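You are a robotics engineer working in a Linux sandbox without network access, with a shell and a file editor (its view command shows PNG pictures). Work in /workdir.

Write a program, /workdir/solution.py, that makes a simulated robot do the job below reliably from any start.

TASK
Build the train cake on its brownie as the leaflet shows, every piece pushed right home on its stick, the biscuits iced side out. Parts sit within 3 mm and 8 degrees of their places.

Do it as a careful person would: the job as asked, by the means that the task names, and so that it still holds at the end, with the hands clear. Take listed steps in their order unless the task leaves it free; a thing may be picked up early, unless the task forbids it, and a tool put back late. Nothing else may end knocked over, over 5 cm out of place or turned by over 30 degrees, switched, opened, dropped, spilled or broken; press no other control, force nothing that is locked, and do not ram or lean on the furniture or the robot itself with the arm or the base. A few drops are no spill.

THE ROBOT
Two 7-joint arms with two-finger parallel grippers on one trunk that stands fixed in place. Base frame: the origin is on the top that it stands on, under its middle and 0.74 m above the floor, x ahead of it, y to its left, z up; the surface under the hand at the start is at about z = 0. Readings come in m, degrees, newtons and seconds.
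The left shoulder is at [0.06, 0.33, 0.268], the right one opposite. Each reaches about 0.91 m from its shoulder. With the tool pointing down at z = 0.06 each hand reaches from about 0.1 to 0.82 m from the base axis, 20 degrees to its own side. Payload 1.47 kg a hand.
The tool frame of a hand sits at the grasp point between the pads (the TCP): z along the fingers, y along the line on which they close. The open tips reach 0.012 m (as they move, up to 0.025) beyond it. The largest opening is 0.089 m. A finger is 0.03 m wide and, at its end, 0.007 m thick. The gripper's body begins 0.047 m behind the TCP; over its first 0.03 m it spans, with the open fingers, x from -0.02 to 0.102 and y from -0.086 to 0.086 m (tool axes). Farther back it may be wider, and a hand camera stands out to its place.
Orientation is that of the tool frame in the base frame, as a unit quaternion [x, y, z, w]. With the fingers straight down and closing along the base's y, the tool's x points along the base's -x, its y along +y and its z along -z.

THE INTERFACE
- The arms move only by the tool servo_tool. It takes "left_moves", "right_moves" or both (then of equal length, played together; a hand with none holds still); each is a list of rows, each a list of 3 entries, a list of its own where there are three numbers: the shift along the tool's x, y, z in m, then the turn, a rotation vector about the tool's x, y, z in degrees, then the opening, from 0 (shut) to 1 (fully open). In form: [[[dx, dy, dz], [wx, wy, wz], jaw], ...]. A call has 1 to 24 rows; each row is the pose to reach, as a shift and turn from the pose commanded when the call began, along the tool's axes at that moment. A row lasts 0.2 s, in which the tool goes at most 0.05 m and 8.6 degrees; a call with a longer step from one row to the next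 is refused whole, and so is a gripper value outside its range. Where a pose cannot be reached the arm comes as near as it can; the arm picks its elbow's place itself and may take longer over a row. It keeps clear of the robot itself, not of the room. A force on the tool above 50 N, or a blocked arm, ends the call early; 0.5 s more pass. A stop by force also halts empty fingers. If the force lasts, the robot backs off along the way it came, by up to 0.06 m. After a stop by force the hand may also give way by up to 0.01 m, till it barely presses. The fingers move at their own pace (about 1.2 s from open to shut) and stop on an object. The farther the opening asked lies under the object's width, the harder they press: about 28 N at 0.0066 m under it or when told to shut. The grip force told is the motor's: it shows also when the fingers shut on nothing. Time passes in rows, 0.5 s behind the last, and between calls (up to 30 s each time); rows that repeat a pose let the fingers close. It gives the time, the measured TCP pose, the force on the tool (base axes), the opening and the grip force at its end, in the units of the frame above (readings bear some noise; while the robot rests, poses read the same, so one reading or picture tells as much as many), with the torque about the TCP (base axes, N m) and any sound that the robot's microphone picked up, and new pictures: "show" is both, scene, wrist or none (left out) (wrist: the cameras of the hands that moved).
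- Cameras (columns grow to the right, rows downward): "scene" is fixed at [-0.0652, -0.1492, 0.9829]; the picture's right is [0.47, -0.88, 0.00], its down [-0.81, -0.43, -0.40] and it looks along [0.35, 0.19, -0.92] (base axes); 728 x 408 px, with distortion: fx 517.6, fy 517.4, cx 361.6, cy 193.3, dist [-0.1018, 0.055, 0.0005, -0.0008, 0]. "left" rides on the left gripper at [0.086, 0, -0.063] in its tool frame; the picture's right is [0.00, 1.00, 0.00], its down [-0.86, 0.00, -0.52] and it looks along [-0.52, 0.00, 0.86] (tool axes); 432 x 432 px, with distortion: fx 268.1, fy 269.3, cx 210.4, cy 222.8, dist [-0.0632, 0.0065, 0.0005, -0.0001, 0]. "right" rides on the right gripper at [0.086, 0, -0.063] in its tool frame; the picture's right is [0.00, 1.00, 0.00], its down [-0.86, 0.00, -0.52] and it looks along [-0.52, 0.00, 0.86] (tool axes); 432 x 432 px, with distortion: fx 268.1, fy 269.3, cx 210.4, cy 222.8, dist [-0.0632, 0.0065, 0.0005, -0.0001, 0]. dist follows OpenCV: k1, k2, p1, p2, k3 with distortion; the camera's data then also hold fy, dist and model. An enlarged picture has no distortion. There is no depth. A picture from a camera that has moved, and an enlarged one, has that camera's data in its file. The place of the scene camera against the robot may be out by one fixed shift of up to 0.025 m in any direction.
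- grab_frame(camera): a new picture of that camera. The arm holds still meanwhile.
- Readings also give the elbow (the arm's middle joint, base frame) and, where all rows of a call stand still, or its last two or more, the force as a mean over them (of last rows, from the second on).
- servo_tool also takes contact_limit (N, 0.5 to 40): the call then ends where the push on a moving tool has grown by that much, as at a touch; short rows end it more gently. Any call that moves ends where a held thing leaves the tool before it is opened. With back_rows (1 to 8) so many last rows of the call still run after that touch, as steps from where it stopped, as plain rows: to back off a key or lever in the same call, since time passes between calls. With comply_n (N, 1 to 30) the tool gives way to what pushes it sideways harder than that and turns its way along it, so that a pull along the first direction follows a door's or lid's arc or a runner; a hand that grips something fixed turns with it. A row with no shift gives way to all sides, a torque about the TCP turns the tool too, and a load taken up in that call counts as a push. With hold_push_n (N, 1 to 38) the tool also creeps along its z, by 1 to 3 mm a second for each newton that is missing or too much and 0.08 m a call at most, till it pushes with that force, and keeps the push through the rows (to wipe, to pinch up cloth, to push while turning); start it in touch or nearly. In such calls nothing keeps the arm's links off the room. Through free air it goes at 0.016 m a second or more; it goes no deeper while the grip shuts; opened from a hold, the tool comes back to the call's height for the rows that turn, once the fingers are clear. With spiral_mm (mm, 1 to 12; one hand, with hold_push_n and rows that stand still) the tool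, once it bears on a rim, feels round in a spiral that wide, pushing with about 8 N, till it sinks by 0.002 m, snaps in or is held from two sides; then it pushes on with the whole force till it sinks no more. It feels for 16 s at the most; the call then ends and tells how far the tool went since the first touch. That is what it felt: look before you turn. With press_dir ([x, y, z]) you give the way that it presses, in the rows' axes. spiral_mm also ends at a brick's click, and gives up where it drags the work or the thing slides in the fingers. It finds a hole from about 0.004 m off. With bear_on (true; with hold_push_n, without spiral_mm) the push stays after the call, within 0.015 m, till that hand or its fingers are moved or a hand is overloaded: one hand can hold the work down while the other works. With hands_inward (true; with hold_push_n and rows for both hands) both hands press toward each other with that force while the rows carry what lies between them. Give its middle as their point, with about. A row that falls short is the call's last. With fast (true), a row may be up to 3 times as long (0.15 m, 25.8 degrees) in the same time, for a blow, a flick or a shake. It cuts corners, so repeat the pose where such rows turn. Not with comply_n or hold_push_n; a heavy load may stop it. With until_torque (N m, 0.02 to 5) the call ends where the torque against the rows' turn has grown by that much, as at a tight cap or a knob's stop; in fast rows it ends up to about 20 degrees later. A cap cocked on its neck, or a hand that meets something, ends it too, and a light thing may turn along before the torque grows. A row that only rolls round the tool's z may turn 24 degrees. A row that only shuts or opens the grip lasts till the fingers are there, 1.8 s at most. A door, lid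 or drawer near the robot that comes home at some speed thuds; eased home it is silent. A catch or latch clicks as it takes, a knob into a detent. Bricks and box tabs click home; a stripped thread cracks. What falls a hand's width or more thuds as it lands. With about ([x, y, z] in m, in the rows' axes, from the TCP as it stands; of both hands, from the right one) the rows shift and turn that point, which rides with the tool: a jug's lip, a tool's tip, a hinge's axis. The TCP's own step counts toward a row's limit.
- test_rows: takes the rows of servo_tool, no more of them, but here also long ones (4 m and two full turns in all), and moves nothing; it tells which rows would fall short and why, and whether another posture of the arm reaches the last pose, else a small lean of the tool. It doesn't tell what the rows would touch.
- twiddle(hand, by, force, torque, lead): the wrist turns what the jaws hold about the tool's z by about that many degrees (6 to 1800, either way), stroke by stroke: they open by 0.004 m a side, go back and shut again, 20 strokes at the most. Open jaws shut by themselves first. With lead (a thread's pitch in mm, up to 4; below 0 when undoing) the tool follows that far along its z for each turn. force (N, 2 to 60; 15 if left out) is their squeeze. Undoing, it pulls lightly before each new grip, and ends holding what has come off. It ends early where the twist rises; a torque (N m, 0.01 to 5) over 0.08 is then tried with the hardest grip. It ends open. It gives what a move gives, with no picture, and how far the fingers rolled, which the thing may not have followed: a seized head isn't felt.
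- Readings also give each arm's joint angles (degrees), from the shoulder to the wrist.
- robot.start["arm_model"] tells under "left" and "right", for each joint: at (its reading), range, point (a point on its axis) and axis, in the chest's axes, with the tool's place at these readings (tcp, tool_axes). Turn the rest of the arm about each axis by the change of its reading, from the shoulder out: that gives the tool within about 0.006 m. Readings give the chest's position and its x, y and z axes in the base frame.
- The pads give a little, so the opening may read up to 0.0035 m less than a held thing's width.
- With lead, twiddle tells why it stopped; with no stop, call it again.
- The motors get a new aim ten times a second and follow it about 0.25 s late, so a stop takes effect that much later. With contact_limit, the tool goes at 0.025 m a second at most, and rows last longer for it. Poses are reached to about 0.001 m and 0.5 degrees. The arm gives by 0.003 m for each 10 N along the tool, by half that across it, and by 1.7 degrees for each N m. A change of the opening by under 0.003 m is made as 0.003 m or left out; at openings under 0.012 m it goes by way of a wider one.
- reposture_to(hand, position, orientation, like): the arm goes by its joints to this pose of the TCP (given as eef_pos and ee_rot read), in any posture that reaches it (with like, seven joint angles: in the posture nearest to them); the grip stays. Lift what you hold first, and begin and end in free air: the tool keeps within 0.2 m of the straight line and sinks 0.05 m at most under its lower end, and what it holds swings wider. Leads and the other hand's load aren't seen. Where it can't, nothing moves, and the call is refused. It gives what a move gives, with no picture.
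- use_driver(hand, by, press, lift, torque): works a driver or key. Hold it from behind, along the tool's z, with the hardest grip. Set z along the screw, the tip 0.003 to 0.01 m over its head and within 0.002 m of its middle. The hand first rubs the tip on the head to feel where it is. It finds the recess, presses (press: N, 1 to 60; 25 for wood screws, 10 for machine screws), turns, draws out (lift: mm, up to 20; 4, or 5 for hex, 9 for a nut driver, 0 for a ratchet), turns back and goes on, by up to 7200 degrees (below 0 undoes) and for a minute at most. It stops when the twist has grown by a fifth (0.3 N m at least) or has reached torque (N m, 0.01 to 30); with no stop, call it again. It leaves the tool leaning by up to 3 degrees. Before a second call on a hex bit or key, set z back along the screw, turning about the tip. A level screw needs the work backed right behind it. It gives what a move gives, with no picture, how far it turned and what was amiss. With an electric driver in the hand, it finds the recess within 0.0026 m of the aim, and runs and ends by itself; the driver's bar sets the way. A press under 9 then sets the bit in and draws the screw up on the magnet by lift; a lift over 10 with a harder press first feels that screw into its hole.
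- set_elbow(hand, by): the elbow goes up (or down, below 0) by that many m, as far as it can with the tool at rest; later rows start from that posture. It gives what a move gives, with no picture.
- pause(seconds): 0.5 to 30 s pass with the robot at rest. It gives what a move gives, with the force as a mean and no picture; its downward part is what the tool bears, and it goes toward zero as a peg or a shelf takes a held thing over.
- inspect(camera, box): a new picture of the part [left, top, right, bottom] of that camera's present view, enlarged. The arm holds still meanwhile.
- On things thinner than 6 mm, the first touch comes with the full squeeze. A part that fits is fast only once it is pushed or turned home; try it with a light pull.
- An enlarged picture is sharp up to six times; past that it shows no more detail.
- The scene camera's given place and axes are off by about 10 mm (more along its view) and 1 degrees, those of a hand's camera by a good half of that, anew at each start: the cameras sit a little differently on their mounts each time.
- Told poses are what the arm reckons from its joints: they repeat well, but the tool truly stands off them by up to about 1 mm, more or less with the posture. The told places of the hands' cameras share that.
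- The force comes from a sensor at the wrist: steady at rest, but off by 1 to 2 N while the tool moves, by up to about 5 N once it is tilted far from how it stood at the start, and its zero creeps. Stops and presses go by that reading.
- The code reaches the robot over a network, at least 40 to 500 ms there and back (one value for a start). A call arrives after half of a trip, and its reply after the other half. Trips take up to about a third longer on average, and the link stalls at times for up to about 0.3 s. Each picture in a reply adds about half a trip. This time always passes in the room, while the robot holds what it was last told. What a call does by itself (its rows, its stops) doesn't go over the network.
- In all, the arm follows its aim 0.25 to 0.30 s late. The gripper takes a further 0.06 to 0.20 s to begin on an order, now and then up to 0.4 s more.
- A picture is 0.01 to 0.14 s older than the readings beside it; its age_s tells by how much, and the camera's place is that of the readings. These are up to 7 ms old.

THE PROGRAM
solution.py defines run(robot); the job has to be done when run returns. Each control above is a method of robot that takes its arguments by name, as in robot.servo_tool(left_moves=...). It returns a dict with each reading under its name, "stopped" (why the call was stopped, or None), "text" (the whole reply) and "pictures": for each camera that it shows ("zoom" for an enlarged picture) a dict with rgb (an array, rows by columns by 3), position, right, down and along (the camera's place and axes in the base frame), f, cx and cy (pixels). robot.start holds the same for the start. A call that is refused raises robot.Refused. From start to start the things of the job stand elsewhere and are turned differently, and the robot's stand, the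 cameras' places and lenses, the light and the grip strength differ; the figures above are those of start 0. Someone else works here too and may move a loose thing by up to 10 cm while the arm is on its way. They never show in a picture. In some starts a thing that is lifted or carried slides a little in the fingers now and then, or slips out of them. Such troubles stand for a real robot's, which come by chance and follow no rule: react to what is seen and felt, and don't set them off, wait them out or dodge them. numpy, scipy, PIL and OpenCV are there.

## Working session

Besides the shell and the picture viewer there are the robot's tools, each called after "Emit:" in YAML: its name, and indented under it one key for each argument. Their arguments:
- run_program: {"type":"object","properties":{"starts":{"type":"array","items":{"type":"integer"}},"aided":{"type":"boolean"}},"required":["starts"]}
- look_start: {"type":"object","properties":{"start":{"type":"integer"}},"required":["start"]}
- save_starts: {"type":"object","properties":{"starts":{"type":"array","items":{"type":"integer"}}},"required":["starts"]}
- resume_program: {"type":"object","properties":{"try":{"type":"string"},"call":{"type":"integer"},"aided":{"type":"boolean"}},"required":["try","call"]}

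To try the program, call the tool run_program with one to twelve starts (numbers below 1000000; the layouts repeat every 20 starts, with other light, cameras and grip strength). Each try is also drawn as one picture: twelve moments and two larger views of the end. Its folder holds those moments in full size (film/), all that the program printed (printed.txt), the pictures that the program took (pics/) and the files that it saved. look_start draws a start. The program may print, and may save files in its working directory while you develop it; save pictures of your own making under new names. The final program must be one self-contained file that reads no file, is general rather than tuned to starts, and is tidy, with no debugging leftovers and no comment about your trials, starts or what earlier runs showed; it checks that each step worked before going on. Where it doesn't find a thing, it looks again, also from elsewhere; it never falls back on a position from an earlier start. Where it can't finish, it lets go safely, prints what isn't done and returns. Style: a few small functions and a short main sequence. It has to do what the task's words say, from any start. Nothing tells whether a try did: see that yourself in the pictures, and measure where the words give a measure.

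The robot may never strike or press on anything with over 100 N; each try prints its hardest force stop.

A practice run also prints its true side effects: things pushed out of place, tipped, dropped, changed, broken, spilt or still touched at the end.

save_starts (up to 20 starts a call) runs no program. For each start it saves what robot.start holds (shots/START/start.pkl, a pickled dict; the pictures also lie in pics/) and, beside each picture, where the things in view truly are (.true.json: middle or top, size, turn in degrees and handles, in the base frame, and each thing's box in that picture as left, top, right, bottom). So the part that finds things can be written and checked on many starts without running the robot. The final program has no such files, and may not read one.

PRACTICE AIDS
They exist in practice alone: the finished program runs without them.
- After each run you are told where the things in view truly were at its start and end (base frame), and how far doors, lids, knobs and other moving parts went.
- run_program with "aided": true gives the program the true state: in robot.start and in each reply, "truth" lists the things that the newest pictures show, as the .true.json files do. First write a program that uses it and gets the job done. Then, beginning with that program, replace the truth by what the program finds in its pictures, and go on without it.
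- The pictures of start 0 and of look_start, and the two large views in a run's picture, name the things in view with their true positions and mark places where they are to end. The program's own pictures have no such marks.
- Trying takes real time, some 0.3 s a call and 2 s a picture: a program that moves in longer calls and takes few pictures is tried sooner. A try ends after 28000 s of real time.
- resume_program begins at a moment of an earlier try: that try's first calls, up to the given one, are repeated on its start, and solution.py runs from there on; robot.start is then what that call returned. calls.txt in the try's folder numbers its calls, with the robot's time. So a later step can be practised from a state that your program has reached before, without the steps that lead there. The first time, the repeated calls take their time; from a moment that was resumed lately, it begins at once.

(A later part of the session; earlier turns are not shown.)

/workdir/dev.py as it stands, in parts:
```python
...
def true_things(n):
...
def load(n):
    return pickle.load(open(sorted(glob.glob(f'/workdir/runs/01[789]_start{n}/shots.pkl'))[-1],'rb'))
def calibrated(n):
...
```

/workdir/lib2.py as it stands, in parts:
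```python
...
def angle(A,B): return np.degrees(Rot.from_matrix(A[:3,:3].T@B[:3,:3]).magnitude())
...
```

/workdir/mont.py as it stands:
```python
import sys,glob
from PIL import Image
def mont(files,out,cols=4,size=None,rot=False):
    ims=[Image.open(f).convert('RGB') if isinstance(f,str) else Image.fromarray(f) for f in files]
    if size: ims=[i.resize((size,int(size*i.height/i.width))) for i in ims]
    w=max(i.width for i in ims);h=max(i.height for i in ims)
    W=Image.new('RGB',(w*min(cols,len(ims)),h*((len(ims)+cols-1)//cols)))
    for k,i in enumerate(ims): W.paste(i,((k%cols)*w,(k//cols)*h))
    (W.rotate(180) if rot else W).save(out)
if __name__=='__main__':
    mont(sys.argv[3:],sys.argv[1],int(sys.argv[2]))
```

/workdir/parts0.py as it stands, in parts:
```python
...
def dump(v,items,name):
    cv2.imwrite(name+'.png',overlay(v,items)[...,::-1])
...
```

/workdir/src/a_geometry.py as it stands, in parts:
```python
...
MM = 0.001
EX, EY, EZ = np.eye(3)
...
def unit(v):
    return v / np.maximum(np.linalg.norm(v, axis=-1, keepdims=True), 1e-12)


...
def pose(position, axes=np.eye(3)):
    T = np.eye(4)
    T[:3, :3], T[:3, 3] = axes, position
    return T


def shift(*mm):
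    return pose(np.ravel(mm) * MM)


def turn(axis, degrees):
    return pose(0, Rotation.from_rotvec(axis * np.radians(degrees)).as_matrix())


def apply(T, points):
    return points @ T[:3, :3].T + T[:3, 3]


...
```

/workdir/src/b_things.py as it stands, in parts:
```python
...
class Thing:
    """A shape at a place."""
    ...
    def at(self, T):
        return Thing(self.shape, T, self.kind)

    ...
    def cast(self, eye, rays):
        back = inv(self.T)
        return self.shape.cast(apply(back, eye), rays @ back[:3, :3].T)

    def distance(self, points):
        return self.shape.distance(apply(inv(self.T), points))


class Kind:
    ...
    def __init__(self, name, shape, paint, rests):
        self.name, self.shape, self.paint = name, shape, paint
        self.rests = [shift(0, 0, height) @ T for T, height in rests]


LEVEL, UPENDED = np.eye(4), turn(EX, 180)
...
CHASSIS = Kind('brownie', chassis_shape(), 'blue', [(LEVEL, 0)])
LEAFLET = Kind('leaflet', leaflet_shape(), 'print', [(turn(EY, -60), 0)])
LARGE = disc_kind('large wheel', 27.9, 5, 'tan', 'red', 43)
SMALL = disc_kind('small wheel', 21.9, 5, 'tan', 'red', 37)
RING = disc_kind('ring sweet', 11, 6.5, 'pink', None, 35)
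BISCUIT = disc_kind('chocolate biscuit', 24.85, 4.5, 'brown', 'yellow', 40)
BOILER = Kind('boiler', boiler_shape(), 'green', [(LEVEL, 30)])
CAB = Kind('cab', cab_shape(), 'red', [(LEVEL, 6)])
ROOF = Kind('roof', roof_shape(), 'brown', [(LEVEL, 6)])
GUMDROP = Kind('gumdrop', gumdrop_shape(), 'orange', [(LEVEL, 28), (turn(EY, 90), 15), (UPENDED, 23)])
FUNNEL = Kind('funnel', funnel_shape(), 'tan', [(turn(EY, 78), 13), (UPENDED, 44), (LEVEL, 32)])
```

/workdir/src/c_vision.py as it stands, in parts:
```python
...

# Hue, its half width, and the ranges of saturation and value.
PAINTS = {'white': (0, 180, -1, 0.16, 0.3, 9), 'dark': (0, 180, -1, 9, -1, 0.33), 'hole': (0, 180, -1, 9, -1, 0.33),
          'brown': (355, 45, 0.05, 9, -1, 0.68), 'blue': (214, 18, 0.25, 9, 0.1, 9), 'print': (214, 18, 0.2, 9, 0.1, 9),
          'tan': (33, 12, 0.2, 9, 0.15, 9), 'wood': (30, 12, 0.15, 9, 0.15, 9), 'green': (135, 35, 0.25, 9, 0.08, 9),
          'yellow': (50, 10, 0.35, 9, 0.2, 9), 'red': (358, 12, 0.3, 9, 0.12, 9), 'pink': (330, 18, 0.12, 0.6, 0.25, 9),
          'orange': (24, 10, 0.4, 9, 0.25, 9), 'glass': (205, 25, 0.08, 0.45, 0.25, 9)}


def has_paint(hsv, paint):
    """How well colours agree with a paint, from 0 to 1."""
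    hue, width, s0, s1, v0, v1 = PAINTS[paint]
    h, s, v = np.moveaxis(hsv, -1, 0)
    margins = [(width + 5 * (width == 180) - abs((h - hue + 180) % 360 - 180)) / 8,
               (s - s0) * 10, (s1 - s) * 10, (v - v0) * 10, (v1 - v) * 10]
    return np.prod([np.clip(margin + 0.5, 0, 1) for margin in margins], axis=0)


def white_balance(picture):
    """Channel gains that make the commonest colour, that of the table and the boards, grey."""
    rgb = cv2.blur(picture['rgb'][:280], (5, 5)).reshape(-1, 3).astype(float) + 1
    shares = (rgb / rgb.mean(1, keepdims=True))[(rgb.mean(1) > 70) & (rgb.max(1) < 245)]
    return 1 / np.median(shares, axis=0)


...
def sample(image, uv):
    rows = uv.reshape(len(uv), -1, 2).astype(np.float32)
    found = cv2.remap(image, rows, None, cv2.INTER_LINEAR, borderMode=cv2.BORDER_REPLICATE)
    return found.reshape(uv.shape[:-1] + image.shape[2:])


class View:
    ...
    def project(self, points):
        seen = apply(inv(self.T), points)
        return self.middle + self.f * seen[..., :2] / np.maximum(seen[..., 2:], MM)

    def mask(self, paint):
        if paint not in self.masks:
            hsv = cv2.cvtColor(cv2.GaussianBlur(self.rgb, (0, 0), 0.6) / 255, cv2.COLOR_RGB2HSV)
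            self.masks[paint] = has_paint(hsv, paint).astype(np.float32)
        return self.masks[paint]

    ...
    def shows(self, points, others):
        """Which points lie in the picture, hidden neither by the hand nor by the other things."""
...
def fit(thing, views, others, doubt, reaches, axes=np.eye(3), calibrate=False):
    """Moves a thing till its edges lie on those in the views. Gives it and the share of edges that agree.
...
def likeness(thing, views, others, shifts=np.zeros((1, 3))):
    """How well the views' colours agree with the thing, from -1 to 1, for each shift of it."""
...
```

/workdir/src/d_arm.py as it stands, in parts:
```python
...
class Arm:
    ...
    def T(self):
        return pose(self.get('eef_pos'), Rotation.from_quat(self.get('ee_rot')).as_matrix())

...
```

```bash
cd /workdir && cat src/d_arm.py && cat dev.py && cat dev_collect.py && ls runs shots/0
```

```text
# ---------------------------------------------------------------- the arms

class Trouble(Exception):
    """A step did not go as planned."""


def hand_pose(position, azimuth, tilt=0):
    """Fingers down, the camera on the side of the azimuth, the hand leaning toward it by tilt."""
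    return pose(position) @ turn(EZ, azimuth) @ turn(EY, tilt) @ turn(EX, 180)


def between(A, B, step):
    """Poses on the straight way from A to B, close enough together to be rows."""
    distance, degrees = apart(A, B)
    n = int(max(distance / step, degrees / 8)) + 1
    spin = rotvec(A[:3, :3].T @ B[:3, :3])
    return [pose(A[:3, 3] + (B - A)[:3, 3] * t, A[:3, :3] @ Rotation.from_rotvec(spin * t).as_matrix())
            for t in np.arange(1, n + 1) / n]


class Arm:
    def __init__(self, robot, side):
        self.robot, self.side, self.read = robot, side, robot.start
        self.column = np.array(robot.start['arm_model'][side]['point'][0]) * [1, 1, 0]
        self.sign = np.sign(self.column[1])
        self.aim, self.jaw = self.T, self.get('opening')
        self.lens = robot.start['pictures'][side]
        self.mount = inv(self.T) @ camera_pose(self.lens)
        self.eye, self.balance = np.eye(4), np.ones(3)

    def get(self, name):
        return np.array(self.read[f'{self.side}_{name}'])

    @property
    def T(self):
        return pose(self.get('eef_pos'), Rotation.from_quat(self.get('ee_rot')).as_matrix())

    def bearing(self, position):
        x, y, _ = position - self.column
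        return turn(EZ, np.degrees(np.arctan2(y, x)))

    def wrist(self, T):
        """The tool's lean and roll as seen from the arm's column; the last joint ends at a half turn of roll."""
        axes = (self.bearing(T[:3, 3]).T @ T)[:3, :3]
        lean = unit(np.cross(-EZ, axes[:, 2])) * np.arccos(np.clip(-axes[2, 2], -1, 1))
        x, y, _ = Rotation.from_rotvec(-lean).apply(axes[:, 0])
        return np.append(lean, np.degrees(np.arctan2(y, x)))

    def route(self, A, B, height):
        """Up from A, across at that height, keeping off the arm's own column, and down to B."""
        ends = np.array([np.r_[T[:2, 3] - self.column[:2], max(T[2, 3], height), self.wrist(T)] for T in (A, B)])
        nearest = min(0.3, *np.hypot(ends[:, 0], ends[:, 1]))
        way = []
        for q in np.linspace(*ends, 7):
            q[:2] *= max(1, nearest / np.hypot(*q[:2]))
            lean = pose(0, Rotation.from_rotvec(q[3:6]).as_matrix())
            way.append(pose(self.column + q[:3]) @ self.bearing(self.column + q[:3]) @ lean @ hand_pose(0, q[6]))
        return way + [B]

    def rows(self, way):
        steps = [inv(self.aim) @ T for T in way]
        return {f'{self.side}_moves': [[S[:3, 3].tolist(), np.degrees(rotvec(S[:3, :3])).tolist(),
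                                        float(np.clip(self.jaw / FULL_OPENING, 0, 1))] for S in steps]}

    def reaches(self, way):
        return 'fall short' not in self.robot.test_rows(**self.rows(way))['text']

    def move(self, *way, step=0.04, **options):
        """Goes through the poses and comes to rest. Returns None, or why it ended early."""
        poses = [T for A, B in zip((self.aim,) + way, way) for T in between(A, B, step)] + [way[-1]] * 2
        while poses:
            part, poses = poses[:24], poses[24:]
            self.read = self.robot.servo_tool(**self.rows(part), **options)
            self.aim = part[-1]
            distance, degrees = apart(self.T, self.aim)
            if self.read['stopped'] or distance > 0.01 or degrees > 5:
                self.aim = self.T
                return self.read['stopped'] or 'the arm fell short'
        return None

    def set_jaw(self, opening):
        self.jaw = min(opening, FULL_OPENING)
        self.read = self.robot.servo_tool(**self.rows([self.aim]))
        if self.read['stopped']:
            self.aim = self.T

    def rest(self):
        self.read = self.robot.pause(seconds=0.5)

    def viewpoint(self, target, azimuth, tilt, distance):
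        """The tool pose that shows the target in the part of the picture which the fingers leave free."""
        T = hand_pose(0, azimuth, tilt)
        return pose(target - apply(T @ self.mount, unit(np.array([0, -0.23, 1])) * distance)) @ T


import pickle,json,glob,time,sys
from mont import mont
exec(''.join(open(f).read() for f in sorted(glob.glob('/workdir/src/*.py'))))
np.set_printoptions(precision=2,suppress=True,linewidth=200)
def truth(n):
    out={}
    for f in glob.glob(f'/workdir/shots/{n%20}/pics/*.true.json'):
        for t in json.load(open(f))['things']: out[(t['name'],tuple(t['centre']))]=t
    return list(out.values())
def true_things(n):
    out=[]
    for t in truth(n):
        c,Y,nm=np.array(t['centre']),turn(EZ,t['yaw']-90),t['name']
        P=pose(c)@Y
        if 'chassis' in nm: out.append(Thing(CHASSIS.shape,P@shift(0,0,-69),CHASSIS))
        for key,k in(('large',LARGE),('small',SMALL),('ring',RING),('chocolate biscuit',BISCUIT)):
            if nm.startswith(key): out.append(Thing(k.shape,P@turn(EY,90),k))
        if 'boiler' in nm: out.append(Thing(BOILER.shape,P@shift(-8,0,-.5),BOILER))
        if 'cab' in nm: out.append(Thing(CAB.shape,P@shift(0,0,-34),CAB))
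        if 'roof' in nm: out.append(Thing(ROOF.shape,P@shift(0,0,-11),ROOF))
        if 'gum' in nm: out.append(Thing(GUMDROP.shape,P@turn(EY,t['tilt']),GUMDROP))
        if 'funnel' in nm: out.append(Thing(FUNNEL.shape,P@turn(EY,t['tilt'])@shift(0,0,-10),FUNNEL))
        if 'board' in nm: out.append(Thing(board_shape(1 if 'first' in nm else -1),P@turn(EZ,180)@shift(0,0,-16)))
        if 'leaflet' in nm: out.append(Thing(LEAFLET.shape,P@turn(EZ,180)@shift(-96.5,0,-133)@turn(EY,-60),LEAFLET))
    return out
def overlay(view,things,scale=2,others=None):
    im=cv2.resize(np.clip(view.rgb,0,255).astype(np.uint8),None,fx=scale,fy=scale,interpolation=cv2.INTER_CUBIC)
    for t in things:
        P=visible_edges(t,view,[o for o in (things if others is None else others) if o is not t])[0]
        for u,v in (view.project(P)+.5)*scale-.5: cv2.circle(im,(int(u*16),int(v*16)),int(7*scale),(0,255,255),-1,cv2.LINE_AA,4)
    return im
def show(name,T): print(name,T[:3,3]*1e3,Rotation.from_matrix(T[:3,:3]).as_euler('xyz',degrees=True))
def load(n):
    return pickle.load(open(sorted(glob.glob(f'/workdir/runs/01[789]_start{n}/shots.pkl'))[-1],'rb'))
def calibrated(n):
    import os
    f=f'/workdir/v/cal{n}.pkl';S=load(n);C=[t for t in true_things(n) if t.kind is CHASSIS][0]
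    eyes=pickle.load(open(f,'rb')) if os.path.exists(f) else {}
    out={}
    for side in('left','right'):
        ss=[s for s in S if s['hand']==side];bal=white_balance(ss[0]['pic'])
        mk=lambda s,e:View(s['pic'],e,bal,Thing(hand_shape(s['w']*1e3),s['T']))
        if side not in eyes:
            V=[mk(s,np.eye(4)) for s in ss[:5]]
            c,q=fit(C,V,[],(20,20,2,.5,.5,10),(10,8,8,6,5,4,3,2,1.5,1,.7),calibrate=True)
            eyes[side]=inv(V[0].told)@V[0].T;print(n,side,'q %.2f'%q,'dC',(c.T-C.T)[:3,3]*1e3,'eye',eyes[side][:3,3]*1e3,np.degrees(rotvec(eyes[side][:3,:3])),bal)
        out[side]=[mk(s,eyes[side]) for s in ss]
    pickle.dump(eyes,open(f,'wb'));return out
import pickle
FULL_OPENING=.0888
def camera_pose(picture):
    axes = np.array([picture['right'], picture['down'], picture['along']]).T
    return pose(picture['position'], Rotation.from_matrix(axes).as_matrix())
SHOTS=[]
def snap(arm,tag,box=None):
    pic=arm.robot.grab_frame(camera=arm.side)['pictures'][arm.side] if box is None else arm.robot.inspect(camera=arm.side,box=box)['pictures']['zoom']
    SHOTS.append(dict(tag=tag,hand=arm.side,pic=pic,T=arm.T,w=float(arm.get('opening'))))
def go(arm,T,h=.25):
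    why=arm.move(*arm.route(arm.aim,T,h))
    if why: print(arm.side,why,T[:3,3].round(3),arm.T[:3,3].round(3),arm.get('joint angles'))
def park(arm): go(arm,hand_pose(arm.column+[.15,arm.sign*.32,.3],arm.sign*60),.3)
def run(robot):
    arms=[Arm(robot,s) for s in('left','right')]
    park(arms[1])
    for arm in arms:
        s=arm.sign
        go(arm,arm.viewpoint(np.array([.29,0,0]),0,0,.40));snap(arm,'first')
        c=np.array([.29,-.015,.03])
        for az,tilt in((-100,5),(-45,-35),(10,20),(75,5)):
            go(arm,arm.viewpoint(c,s*az,tilt,.32));snap(arm,'cal')
        for x,y,az in((.27,.19,0),(.38,.29,-90),(.33,.36,-15),(.36,.27,80)):
            go(arm,arm.viewpoint(np.array([x,s*y,0]),s*az,10,.37));snap(arm,'survey')
        park(arm)
    pickle.dump(SHOTS,open('shots.pkl','wb'))
runs:
002_start0
003_start0
004_start0
005_start0
006_start0
007_start0
008_start0
009_start0
010_start0
011_start0
012_start0
013_start0
014_start0
015_start0
016_start0
017_start0
017_start3
017_start6
018_start20
018_start21
018_start22
018_start23
018_start24
018_start25
018_start26
018_start27
018_start28
018_start29

shots/0:
pics
start.pkl
```

```bash
cd /workdir && export OMP_NUM_THREADS=1 OPENBLAS_NUM_THREADS=1 && cat mont.py && cat > t1.py <<'E'
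from dev import *
n=int(sys.argv[1])
V=calibrated(n)
ims=[np.clip(v.rgb,0,255).astype(np.uint8) for s in ('left','right') for v in [V[s][i] for i in (0,2,5,6,7,8)]]
mont(ims,'v/a.png',4,432)
E
python t1.py 25; python - <<'E'
import json,glob
for n in (0,5,7,8):
    out={}
    for f in glob.glob(f'/workdir/shots/{n}/pics/*.true.json'):
        for t in json.load(open(f))['things']: out[(t['name'],tuple(t['centre']))]=t
    if n==5:
        for t in out.values(): print({k:v for k,v in t.items() if k!='box'})
E
```

```text
import sys,glob
from PIL import Image
def mont(files,out,cols=4,size=None,rot=False):
    ims=[Image.open(f).convert('RGB') if isinstance(f,str) else Image.fromarray(f) for f in files]
    if size: ims=[i.resize((size,int(size*i.height/i.width))) for i in ims]
    w=max(i.width for i in ims);h=max(i.height for i in ims)
    W=Image.new('RGB',(w*min(cols,len(ims)),h*((len(ims)+cols-1)//cols)))
    for k,i in enumerate(ims): W.paste(i,((k%cols)*w,(k//cols)*h))
    (W.rotate(180) if rot else W).save(out)
if __name__=='__main__':
    mont(sys.argv[3:],sys.argv[1],int(sys.argv[2]))
{'name': 'brownie chassis', 'centre': [0.321, -0.004, 0.069], 'size': [0.15, 0.24, 0.137], 'yaw': -91.0, 'tilt': 0, 'foot_top_z': [0.0, 0.137]}
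{'name': 'small biscuit wheel', 'centre': [0.254, 0.136, 0.037], 'size': [0.042, 0.042, 0.01], 'yaw': -84.0, 'tilt': 90, 'foot_top_z': [0.016, 0.059]}
{'name': 'large biscuit wheel', 'centre': [0.245, 0.22, 0.043], 'size': [0.054, 0.054, 0.01], 'yaw': -84.0, 'tilt': 90, 'foot_top_z': [0.016, 0.07]}
{'name': 'ring sweet', 'centre': [0.236, 0.3, 0.035], 'size': [0.021, 0.021, 0.013], 'yaw': -84.0, 'tilt': 90, 'foot_top_z': [0.024, 0.045]}
{'name': 'small biscuit wheel', 'centre': [0.245, -0.18, 0.037], 'size': [0.042, 0.042, 0.01], 'yaw': -90.0, 'tilt': 90, 'foot_top_z': [0.016, 0.059]}
{'name': 'large biscuit wheel', 'centre': [0.245, -0.265, 0.043], 'size': [0.054, 0.054, 0.01], 'yaw': -90.0, 'tilt': 90, 'foot_top_z': [0.016, 0.07]}
{'name': 'ring sweet', 'centre': [0.245, -0.345, 0.035], 'size': [0.021, 0.021, 0.013], 'yaw': -90.0, 'tilt': 90, 'foot_top_z': [0.024, 0.045]}
{'name': 'swiss roll boiler', 'centre': [0.297, 0.236, 0.033], 'size': [0.054, 0.12, 0.05], 'yaw': 14.0, 'tilt': 0, 'foot_top_z': [0.008, 0.059]}
{'name': 'chocolate biscuit', 'centre': [0.32, -0.345, 0.04], 'size': [0.048, 0.048, 0.009], 'yaw': -90.0, 'tilt': 90, 'foot_top_z': [0.016, 0.064]}
{'name': 'cake cab', 'centre': [0.328, -0.184, 0.042], 'size': [0.056, 0.052, 0.068], 'yaw': 116.0, 'tilt': 0, 'foot_top_z': [0.008, 0.076]}
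{'name': 'chocolate roof', 'centre': [0.439, -0.151, 0.019], 'size': [0.07, 0.056, 0.022], 'yaw': -167.0, 'tilt': 0, 'foot_top_z': [0.008, 0.03]}
{'name': 'wafer funnel', 'centre': [0.351, 0.138, 0.019], 'size': [0.032, 0.032, 0.06], 'yaw': 66.0, 'tilt': 79, 'foot_top_z': [-0.005, 0.043]}
{'name': 'gumdrop dome', 'centre': [0.507, -0.358, 0.011], 'size': [0.023, 0.023, 0.04], 'yaw': 114.0, 'tilt': 93, 'foot_top_z': [-0.003, 0.025]}
{'name': 'train cake leaflet', 'centre': [0.605, -0.025, 0.133], 'size': [0.42, 0.193, 0.265], 'yaw': -90.0, 'tilt': 0, 'foot_top_z': [0.0, 0.265]}
{'name': 'second train cake board', 'centre': [0.325, -0.265, 0.016], 'size': [0.25, 0.23, 0.032], 'yaw': -90.0, 'tilt': 0, 'foot_top_z': [0.0, 0.032]}
{'name': 'first train cake board', 'centre': [0.324, 0.229, 0.016], 'size': [0.25, 0.23, 0.032], 'yaw': -84.0, 'tilt': 0, 'foot_top_z': [0.0, 0.032]}
```

View /workdir/v/a.png

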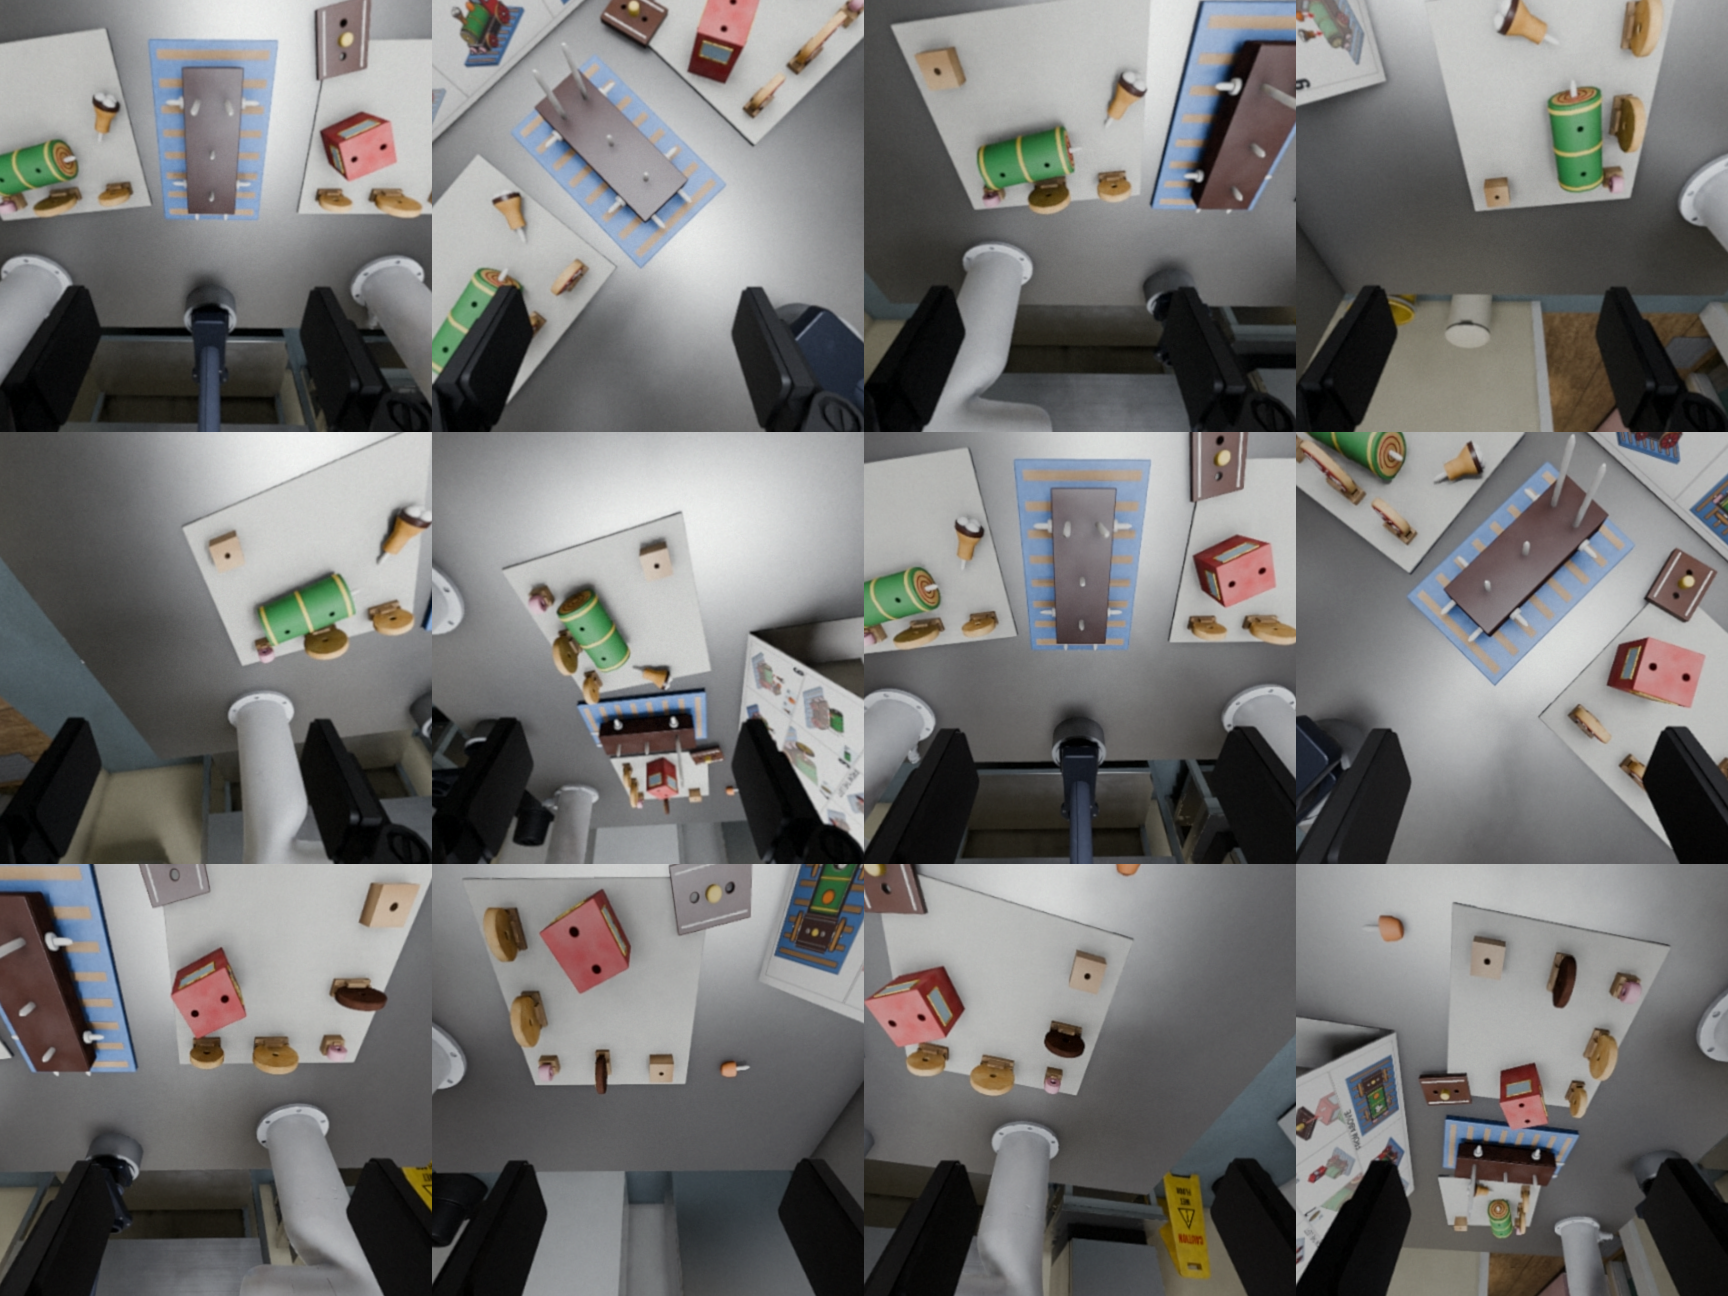

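```bash
cd /workdir && export OMP_NUM_THREADS=1 OPENBLAS_NUM_THREADS=1 && cat > t2.py <<'E'
from dev import *
import collections
D=collections.defaultdict(list)
FIT={}
for n in [0,3,6]+list(range(20,30)):
    try: V=calibrated(n)
    except Exception as e: print(n,e);continue
    V=V['left']+V['right'];TT=true_things(n)
    for i,t in enumerate(TT):
        if t.kind is not None and t.kind is not LEAFLET:
            TT[i]=fit(t,V,[o for o in TT if o is not t],(3,3,2,4,4,6),(3,2,1.5,1))[0]
    FIT[n]=[(t.kind.name if t.kind else 'board',t.T) for t in TT]
    for vi,v in enumerate(V):
        hsv=cv2.cvtColor(cv2.GaussianBlur(v.rgb,(0,0),.6)/255,cv2.COLOR_RGB2HSV)
        g=np.mgrid[0:432:2,0:432:2].reshape(2,-1).T[:,::-1].astype(float)
        rays=np.c_[(g-v.middle)/v.f,np.ones(len(g))]@v.T[:3,:3].T
        best=np.where(rays[:,2]<0,-v.eye[2]/np.minimum(rays[:,2],-1e-6),np.inf);lab=np.full(len(g),'table/white','U30')
        P=v.eye+rays*np.minimum(best,9)[:,None];lab[(P[:,0]<.16)|(P[:,0]>.6)|(abs(P[:,1])>.5)]='out/'
        for t in TT+[v.hand]:
            toward=t.centre-v.eye;m=np.flatnonzero(toward@toward-(unit(rays)@toward)**2<t.shape.radius**2)
            d,p=t.cast(v.eye,rays[m]);k=d<best[m];best[m[k]]=d[k]
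            lab[m[k]]=np.char.add((t.kind.name if t.kind else 'hand' if t is v.hand else 'board')+'/',p[k])
        L=lab.reshape(216,216)
        for l in set(lab):
            m=cv2.erode((L==l).astype(np.uint8),np.ones((2,2) if l.split('/')[1] in('yellow','pink','orange','white','glass') else (3,3)))>0
            x=hsv[::2,::2][m]
            if len(x)>400: x=x[np.random.choice(len(x),400)]
            if len(x): D[l].append(np.c_[x,np.full(len(x),n)])
D={k:np.concatenate(v) for k,v in D.items()}
pickle.dump((D,FIT),open('v/colours.pkl','wb'))
for k in sorted(D):
    x=D[k];h0=np.degrees(np.angle((x[:,1]*np.exp(1j*np.radians(x[:,0]))).mean()));h=(x[:,0]-h0+180)%360-180+h0
    q=[2,10,50,90,98]
    print('%-26s'%k,len(x),'H',np.percentile(h,q).round(),'S',np.percentile(x[:,1],q),'V',np.percentile(x[:,2],q))
E
time python t2.py
```

```text
0 left q 0.84 dC [-1.12 -0.64  0.7 ] eye [ 5.45 -0.2  16.02] [-0.57  0.01  0.43] [1.01 1.   0.99]
0 right q 0.81 dC [-1.86 -0.27 -0.05] eye [-2.09 -4.8  -1.09] [-0.39  0.4   0.03] [1.01 1.   0.99]
3 left q 0.81 dC [-2.42  0.4   0.14] eye [0.39 0.23 6.77] [ 0.1  -0.03  1.12] [0.98 1.01 1.01]
3 right q 0.82 dC [-0.82 -0.76 -0.99] eye [-4.78  2.41  7.05] [0.19 0.05 0.07] [0.99 1.01 1.  ]
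6 left q 0.78 dC [ 0.41 -0.38  0.9 ] eye [-4.23 -1.89 -3.82] [-0.83  0.2  -0.45] [1.01 1.01 0.98]
6 right q 0.80 dC [ 0.88 -0.55 -0.06] eye [6.32 5.66 7.91] [0.81 0.12 0.23] [1.03 1.01 0.97]
board/dark                 28 H [20. 21. 27. 31. 32.] S [0.23 0.31 0.51 0.67 0.75] V [0.09 0.14 0.23 0.44 0.53]
board/white                93600 H [-17.  33.  69. 173. 218.] S [0.   0.   0.01 0.02 0.05] V [0.55 0.66 0.79 0.9  0.98]
board/wood                 51384 H [26. 28. 31. 33. 35.] S [0.08 0.14 0.34 0.48 0.54] V [0.3  0.39 0.59 0.84 0.91]
boiler/dark                77 H [110. 117. 127. 142. 151.] S [0.37 0.49 0.7  0.87 0.97] V [0.03 0.07 0.1  0.2  0.26]
boiler/green               47790 H [118. 125. 129. 132. 136.] S [0.21 0.25 0.36 0.54 0.62] V [0.31 0.48 0.65 0.77 0.83]
boiler/tan                 6161 H [19. 23. 30. 35. 38.] S [0.44 0.5  0.59 0.7  0.78] V [0.33 0.41 0.55 0.69 0.75]
boiler/white               707 H [-130.    6.   44.  175.  209.] S [0.   0.   0.01 0.12 0.27] V [0.55 0.64 0.78 0.89 0.96]
boiler/yellow              6785 H [46. 48. 58. 80. 99.] S [0.12 0.15 0.24 0.41 0.56] V [0.49 0.64 0.79 0.91 0.98]
brownie/blue               73641 H [-148. -147. -145. -144. -143.] S [0.17 0.22 0.3  0.45 0.64] V [0.27 0.63 0.8  0.91 0.99]
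brownie/brown              73146 H [-80. -47.   3.  12.  16.] S [0.02 0.04 0.22 0.47 0.65] V [0.08 0.15 0.42 0.62 0.74]
brownie/tan                43669 H [25. 27. 30. 31. 32.] S [0.12 0.16 0.22 0.29 0.37] V [0.45 0.61 0.74 0.85 0.92]
brownie/white              26819 H [-163. -147.    6.   44.  148.] S [0.   0.01 0.03 0.09 0.16] V [0.38 0.49 0.68 0.85 0.94]
cab/dark                   266 H [-8. -3.  0.  3.  6.] S [0.55 0.69 0.82 0.95 0.99] V [0.06 0.09 0.18 0.26 0.43]
cab/glass                  7213 H [-330. -315. -158. -151. -148.] S [0.03 0.05 0.14 0.26 0.35] V [0.41 0.49 0.61 0.73 0.81]
cab/red                    66979 H [-4. -1.  1.  3.  6.] S [0.23 0.26 0.34 0.65 0.73] V [0.27 0.4  0.82 0.94 1.  ]
cab/yellow                 61 H [ 8. 18. 31. 40. 42.] S [0.07 0.21 0.41 0.58 0.65] V [0.38 0.44 0.63 0.75 0.8 ]
chocolate biscuit/brown    7211 H [11. 14. 17. 21. 25.] S [0.42 0.48 0.61 0.78 0.88] V [0.08 0.11 0.21 0.4  0.49]
chocolate biscuit/yellow   156 H [30. 38. 43. 45. 63.] S [0.02 0.35 0.62 0.78 0.84] V [0.39 0.49 0.59 0.72 0.79]
funnel/brown               660 H [-42.   2.  13.  21.  95.] S [0.01 0.07 0.35 0.51 0.59] V [0.17 0.21 0.31 0.56 0.76]
funnel/tan                 6341 H [28. 31. 33. 35. 76.] S [0.01 0.26 0.42 0.6  0.73] V [0.51 0.65 0.79 0.91 0.96]
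funnel/white               3621 H [-140.  -45.   42.  173.  204.] S [0.   0.   0.01 0.04 0.29] V [0.33 0.58 0.78 0.92 1.  ]
gumdrop/orange             7778 H [18. 21. 23. 26. 28.] S [0.07 0.23 0.43 0.68 0.82] V [0.51 0.65 0.82 0.94 0.98]
gumdrop/white              62 H [22. 22. 25. 29. 37.] S [0.08 0.2  0.37 0.56 0.61] V [0.29 0.43 0.68 0.78 0.94]
hand/dark                  93600 H [-185. -154.  -52.   54.  130.] S [0.01 0.02 0.08 0.21 0.45] V [0.01 0.03 0.09 0.4  0.72]
large wheel/red            24 H [1. 2. 4. 6. 6.] S [0.15 0.16 0.26 0.42 0.53] V [0.48 0.62 0.69 0.8  0.81]
large wheel/tan            36234 H [32. 33. 35. 36. 38.] S [0.18 0.25 0.5  0.66 0.74] V [0.37 0.52 0.69 0.86 0.93]
leaflet/print              40249 H [ -5.  13. 128. 225. 322.] S [0.04 0.08 0.29 0.48 0.55] V [0.24 0.31 0.49 0.64 0.74]
leaflet/white              61837 H [-174. -150.    4.  114.  160.] S [0.   0.   0.01 0.17 0.47] V [0.32 0.51 0.76 0.89 0.95]
out/                       93600 H [-117.  -33.   99.  223.  232.] S [0.   0.01 0.03 0.2  0.39] V [0.12 0.24 0.47 0.7  0.82]
ring sweet/pink            6098 H [-36. -27. -20. -11.   1.] S [0.04 0.07 0.11 0.22 0.31] V [0.46 0.62 0.8  0.91 0.98]
roof/brown                 37787 H [-30. -15.  11.  17.  20.] S [0.04 0.06 0.27 0.45 0.52] V [0.24 0.36 0.49 0.63 0.71]
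roof/dark                  119 H [-143. -100.   12.   32.  173.] S [0.01 0.01 0.04 0.51 0.87] V [0.03 0.06 0.35 0.57 0.64]
roof/white                 224 H [-61. -16.   8.  16.  19.] S [0.01 0.02 0.04 0.1  0.23] V [0.49 0.63 0.71 0.81 0.86]
roof/yellow                3007 H [30. 37. 43. 44. 46.] S [0.14 0.18 0.28 0.68 0.84] V [0.38 0.49 0.77 0.92 0.98]
small wheel/red            1 H [3. 3. 3. 3. 3.] S [0.22 0.22 0.22 0.22 0.22] V [0.79 0.79 0.79 0.79 0.79]
small wheel/tan            26243 H [31. 33. 34. 36. 36.] S [0.15 0.21 0.44 0.66 0.73] V [0.41 0.53 0.71 0.88 0.97]
table/white                93600 H [-322. -306. -145.  -29.   30.] S [0.   0.01 0.02 0.04 0.1 ] V [0.32 0.4  0.66 0.92 1.01]
real	1m20.850s
user	1m19.971s
sys	0m0.673s
```

```bash
cd /workdir && export OMP_NUM_THREADS=1 OPENBLAS_NUM_THREADS=1 && python - <<'E'
import re
s=open('src/c_vision.py').read()
a=s.index("# Hue, its half");b=s.index("def white_balance")
s=s[:a]+'''# Hue, its half width, and the ranges of saturation and value.
PAINTS = {'white': (0, 190, -1, 0.1, 0.28, 9), 'dark': (0, 190, -1, 9, -1, 0.33), 'hole': (0, 190, -1, 9, -1, 0.33),
          'brown': (355, 33, 0.045, 9, -1, 0.68), 'blue': (215, 14, 0.14, 9, 0.1, 9), 'tan': (33, 7.5, 0.11, 9, 0.2, 9),
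          'green': (128, 28, 0.14, 9, 0.08, 9), 'yellow': (54, 16, 0.12, 9, 0.2, 9), 'red': (0, 11, 0.17, 9, 0.15, 9),
          'pink': (338, 22, 0.06, 0.38, 0.42, 9), 'orange': (22, 6.5, 0.16, 9, 0.35, 9),
          'glass': (205, 25, 0.04, 0.45, 0.25, 9)}


def has_paint(hsv, paint):
    """How well colours agree with a paint, from 0 to 1."""
    hue, width, s0, s1, v0, v1 = PAINTS[paint]
    h, s, v = np.moveaxis(hsv, -1, 0)
    margins = [(width - abs((h - hue + 180) % 360 - 180)) / (2 + width / 4),
               (s - s0) * 16, (s1 - s) * 12, (v - v0) * 10, (v1 - v) * 10]
    return np.prod([np.clip(margin + 0.5, 0, 1) for margin in margins], axis=0)


'''+s[b:]
s+='''def seeds(kind, rest, views, others, middle, span):
    """The places, within span of the middle, where the views agree best on the kind's paint."""
    centre = apply(rest, kind.shape.centre)
    step = kind.shape.radius / 6
    x, y = np.meshgrid(*[np.arange(m - s, m + s, step) for m, s in zip(middle, span)])
    points = np.c_[x.ravel(), y.ravel(), np.full(x.size, centre[2])]
    painted, seen = np.zeros((2, x.size))
    for view in views:
        uv = view.project(points.reshape(x.shape + (3,)))
        shown = view.shows(points, [])
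        painted, seen = painted + shown * sample(view.mask(kind.paint), uv).ravel(), seen + shown
    share = painted / (seen + 0.7)
    for thing in others:
        share[share > 0.1] *= thing.distance(points[share > 0.1]) > 3 * MM
    share = cv2.GaussianBlur(share.reshape(x.shape), (0, 0), 1.5)
    peaks = np.flatnonzero((share == cv2.dilate(share, np.ones((7, 7)))) & (share > 0.08))
    return points[peaks[np.argsort(-share.flat[peaks])[:6]]]


def facing(views, point, count):
    """The views that show a point best."""
    framing = [view for view in views if view.shows(point[None], [])[0]]
    return sorted(framing, key=lambda view: np.linalg.norm(view.eye - point))[:count]


def search(kind, views, others, middle=(0.38, 0), span=(0.28, 0.58)):
    """Looks for a kind of thing in all its ways of resting. Gives the best find and its merit, from 0 to 1."""
    shifts = np.array(list(itertools.product(range(-4, 5), range(-4, 5), [0]))) * kind.shape.radius / 12
    guesses = []
    for rest in kind.rests:
        centre = apply(rest, kind.shape.centre)
        for seed in seeds(kind, rest, views, others, middle, span):
            near, tries = facing(views, seed, 5), []
            for yaw in range(0, 360, 360 if kind.round and abs(rest[2, 2]) > 0.99 else 20):
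                thing = Thing(kind.shape, pose(seed) @ turn(EZ, yaw) @ pose(-centre) @ rest, kind)
                likes = likeness(thing, near, [], shifts)
                tries.append((likes.max(), thing.at(pose(shifts[likes.argmax()]) @ thing.T)))
            guesses += sorted(tries, key=lambda guess: -guess[0])[:2]
    finds = [(None, 0)]
    for _, guess in sorted(guesses, key=lambda guess: -guess[0])[:5]:
        near = facing(views, guess.centre, 8)
        thing, quality = fit(guess, near, others, (8, 8, 3, 4, 4, 15), np.array([3, 3, 2, 2, 1.5, 1, 0.7, 0.5]) * (1 + kind.shape.radius * 15))
        finds.append((thing, (quality + likeness(thing, near, others)[0]) / 2))
    return max(finds, key=lambda find: find[1])


'''
open('src/c_vision.py','w').write(s)
s=open('src/b_things.py').read()
s=s.replace("'wood'","'tan'").replace("'print'","'blue'")
s=s.replace('''        self.rests = [shift(0, 0, height) @ T for T, height in rests]
''','''        self.rests = [shift(0, 0, height) @ T for T, height in rests]
        self.round = all(axis[2] for _, axis, *_ in shape.cones) and not shape.boxes
''')
open('src/b_things.py','w').write(s)
E
cat > t3.py <<'E'
from dev import *
D,FIT=pickle.load(open('v/colours.pkl','rb'))
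for n in map(int,sys.argv[1:]):
    V=calibrated(n);V=V['left']+V['right'];TT=true_things(n)
    known=[t for t in TT if t.kind in(CHASSIS,LEAFLET)]
    print('start',n)
    for kind in (BOILER,CAB,LARGE,LARGE,SMALL,SMALL,BISCUIT,RING,RING,'b',ROOF,GUMDROP,FUNNEL):
        if kind=='b': known+=[t for t in TT if t.kind is None];continue
        t0=time.time();t,m=search(kind,V,known)
        if t is None: print('  ',kind.name,'none');continue
        known.append(t)
        c=[x for x in TT if x.kind is kind]
        if not c: print('  ',kind.name,'%.2f'%m,'no truth',t.centre);continue
        tr=min(c,key=lambda x:np.linalg.norm(x.centre-t.centre))
        ax=2 if kind.round else 0
        print('   %-18s %.2f'%(kind.name,m),(t.centre-tr.centre)*1e3,'%.0f deg'%np.degrees(np.arccos(np.clip(t.T[:3,ax]@tr.T[:3,ax],-1,1))),'%.1fs'%(time.time()-t0))
E
python t3.py 25 & python t3.py 27 > v/o2.txt; wait; cat v/o2.txt
```

```text
start 25
   boiler             0.67 [-0.39 -0.68  0.21] 1 deg 2.6s
   cab                0.59 [-0.38 -0.38 -0.43] 180 deg 2.7s
   large wheel        0.59 [ 0.43  0.03 -0.37] 1 deg 4.3s
   large wheel        0.53 [ 0.13 -1.19  1.24] 1 deg 3.8s
   small wheel        0.58 [ 0.63 -1.29 -0.19] 1 deg 4.0s
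   small wheel        0.56 [-0.02 -0.07 -0.17] 0 deg 4.2s
   chocolate biscuit  0.54 [-1.64 -0.11 -3.3 ] 1 deg 3.4s
   ring sweet         0.51 [-0.91 -1.84  0.33] 8 deg 4.3s
   ring sweet         0.51 [-1.09  0.92 -1.1 ] 173 deg 4.0s
   roof               0.66 [ 0.63 -0.46  0.59] 179 deg 3.3s
   gumdrop            0.54 [-1.49 -1.05  1.94] 160 deg 2.0s
   funnel             0.66 [ 0.41 -0.38 -1.74] 2 deg 2.7s
start 27
   boiler             0.64 [ 6.88 14.64  0.91] 179 deg 2.5s
   cab                0.57 [ 0.07 -0.87  0.23] 179 deg 2.3s
   large wheel        0.59 [0.45 1.13 0.22] 0 deg 4.1s
   large wheel        0.59 [1.42 1.27 2.64] 1 deg 3.9s
   small wheel        0.60 [1.82 1.4  1.51] 2 deg 4.0s
   small wheel        0.59 [1.21 0.7  1.14] 2 deg 3.9s
   chocolate biscuit  0.63 [-0.17 -0.48 -1.29] 1 deg 2.9s
   ring sweet         0.55 [2.01 0.91 3.1 ] 4 deg 4.1s
   ring sweet         0.55 [0.32 1.41 1.22] 2 deg 3.1s
   roof               0.69 [ 0.94 -0.41  0.23] 179 deg 2.2s
   gumdrop            0.61 [ 0.16 -0.67  1.76] 1 deg 3.2s
   funnel             0.53 [ 2.3  -2.48  4.43] 1 deg 2.4s
```

```bash
cd /workdir && cat xlib.py | head -90; ls runs/016_start0/pics | head -8; python - <<'E'
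import json,glob
for f in sorted(glob.glob('/workdir/runs/01[2-6]_start0/pics/*zoom*.json'))[:2]: print(f,open(f).read())
E
```

```text
def azof(v): return np.degrees(np.arctan2(v[1],v[0]))
def sound(arm):
    for l in arm.read['text'].split('\n'):
        if 'sound' in l.lower() or 'click' in l or 'heard' in l: print('   SOUND',l)
def reach(w): return (25-(58-np.sqrt(58**2-(w*500-7)**2)))*MM
def take(arm,kind,W,grasp,width,azs,open_=.018,force=3,sig=(10,10,3,5,5,5)):
    V=[]
    for az in azs:
        arm.travel(view_pose(W[:3,3],az,0,.22));arm.rest();V.append(look(arm,W[:3,3],.065))
    W,q=fit(SH[kind],W,V,sig,reaches=(6,4,3,2,1.5,1,.7));show(kind,W);print(q)
    G=grasp(W);arm.jaw=min(1,(width+open_)/.0888)
    arm.travel(G@shift([0,0,-.06]),.2);arm.line(G,.02);state(arm,'at')
    for k in range(7):
        w=width+.003-.0031*k
        arm.grip(w);f=[arm.get('grasp_force')];arm.rest();f+=[arm.get('grasp_force')];arm.rest();f+=[arm.get('grasp_force')];print('grip %.1f'%(w*1e3),arm.get('opening')*1e3,np.array(f))
        if np.mean(f)>force: break
    held=inv(arm.T)@W
    arm.line(shift([0,0,.03])@arm.aim,.01);arm.line(shift([0,0,.12])@arm.aim);arm.rest();state(arm,'lift')
    v=look(arm,(arm.T@held)[:3,3],.06)
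    H,q=fit(SH[kind],arm.T@held,[v],(1,.1,1,1,1,1),axes=arm.T[:3,:3]);show('held0',held);held2=inv(arm.T)@H;show('held',held2);print(q);dump(v,[(SH[kind],H)],'h_'+kind)
    held[1,3]=0
    return held if kind in('cab','boiler') else held2
def put(arm,kind,held,C,seat,axis,travel,width,over=4,step=2,base='chassis',others=()):
    at=lambda C,out:C@shift(np.array(axis)*out*MM)@seat@inv(held)
    arm.travel(shift([0,0,.04])@at(C,travel+5),.24);arm.rest()
    v=look(arm);C,q=fit(SH[base],C,[v],(2,2,1,.2,.2,2),others=[(SH[kind],arm.T@held)]+[(SH[k],C@s) for k,s in others]);show('C2',C);print(q);dump(v,[(SH[base],C)],'c_'+kind)
    arm.line(at(C,travel+5),.02);arm.rest();state(arm,'pre')
    outs=list(range(travel,8,-step))+list(range(8,-over-1,-2))
    for out in outs:
        arm.follow([at(C,out)]*3);print('out',out,'F',arm.get('contact_force'),'g',arm.get('grasp_force'),'err',(arm.T-arm.aim)[:3,3]*1e3,arm.read['stopped'] or '');sound(arm)
        if np.linalg.norm(arm.get('contact_force'))>6: break
    arm.grip(width+.012);arm.line(arm.aim@shift([0,0,-.08]));v=look(arm);dump(v,[(SH[kind],C@seat)],'p_'+kind)
    return C
SEAT=dict(boiler=pose(np.array([25,0,79])*MM),cab=pose(np.array([-60,0,55.6])*MM),roof=pose(np.array([-60,0,123.6])*MM))
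145_zoom.json
145_zoom.png
159_right.json
159_right.png
167_right.json
167_right.png
177_right.json
177_right.png
/workdir/runs/012_start0/pics/008_zoom.json {"position": [0.2457, -0.0446, 0.2091], "right": [0.8658, -0.5003, 0.0018], "down": [-0.4298, -0.7419, 0.5147], "along": [-0.2561, -0.4464, -0.8574], "f": 655.9, "cx": 219.4, "cy": 216.8, "age_s": 0.111}
/workdir/runs/012_start0/pics/012_zoom.json {"position": [0.2974, -0.1332, 0.2095], "right": [0.0034, -1.0, -0.0014], "down": [-0.8571, -0.0037, 0.5153], "along": [-0.5153, -0.0005, -0.8571], "f": 656.5, "cx": 216.8, "cy": 215.6, "age_s": 0.103}
```

```bash
cd /workdir && grep -n -A14 "^def look" parts0.py lib2.py | head -40; for f in runs/016_start0/pics/*zoom.json; do cat $f; echo; done | head -5; python -c "
from PIL import Image;import glob
print({Image.open(f).size for f in glob.glob('runs/01[2-6]*/pics/*zoom.png')})"; tail -30 runs/012_start0/calls.txt | cut -c1-200
```

```text
parts0.py:80:def look(arm,target=None,half=None):
parts0.py-81-    v=View(arm.snap('x',target,half));v.told=v.T=v.told@EYE[arm.side];return v
parts0.py-82-def dump(v,items,name):
parts0.py-83-    cv2.imwrite(name+'.png',overlay(v,items)[...,::-1])
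parts0.py-84-def state(arm,tag=''):
parts0.py-85-    print(tag,'t%.1f'%arm.read['time'],'p',arm.T[:3,3]*1e3,'F',arm.get('contact_force'),'M',arm.get('wrist_torque'),'w',arm.get('opening')*1e3,'g',arm.get('grasp_force'),arm.read['stopped'] or '')
parts0.py-86-up=lambda az:rot(EZ,az)@rot(EY,90)
{"position": [0.4044, -0.0504, 0.1964], "right": [0.5737, -0.819, 0.0011], "down": [-0.7018, -0.4909, 0.5162], "along": [-0.4223, -0.297, -0.8565], "f": 723.4, "cx": 219.6, "cy": 216.8, "age_s": 0.095}
{(432, 432)}
71 124.7 s pause
72 125.1 s grab_frame
73 127.1 s servo_tool
74 128.4 s pause
75 129.8 s servo_tool
76 131.4 s servo_tool
77 132.9 s servo_tool
78 134.4 s servo_tool
79 135.9 s servo_tool
80 137.4 s servo_tool
81 138.9 s servo_tool
82 140.4 s servo_tool
83 141.9 s servo_tool
84 143.1 s servo_tool
85 144.6 s servo_tool
86 146.1 s servo_tool
87 147.6 s servo_tool
88 149.1 s servo_tool
89 150.6 s servo_tool
90 152.1 s servo_tool
91 153.6 s servo_tool
92 155.1 s servo_tool
93 156.6 s servo_tool
94 158.0 s servo_tool
95 159.5 s servo_tool
96 161.1 s servo_tool
97 162.6 s servo_tool
98 164.3 s servo_tool
99 165.8 s servo_tool
100 166.2 s grab_frame
```

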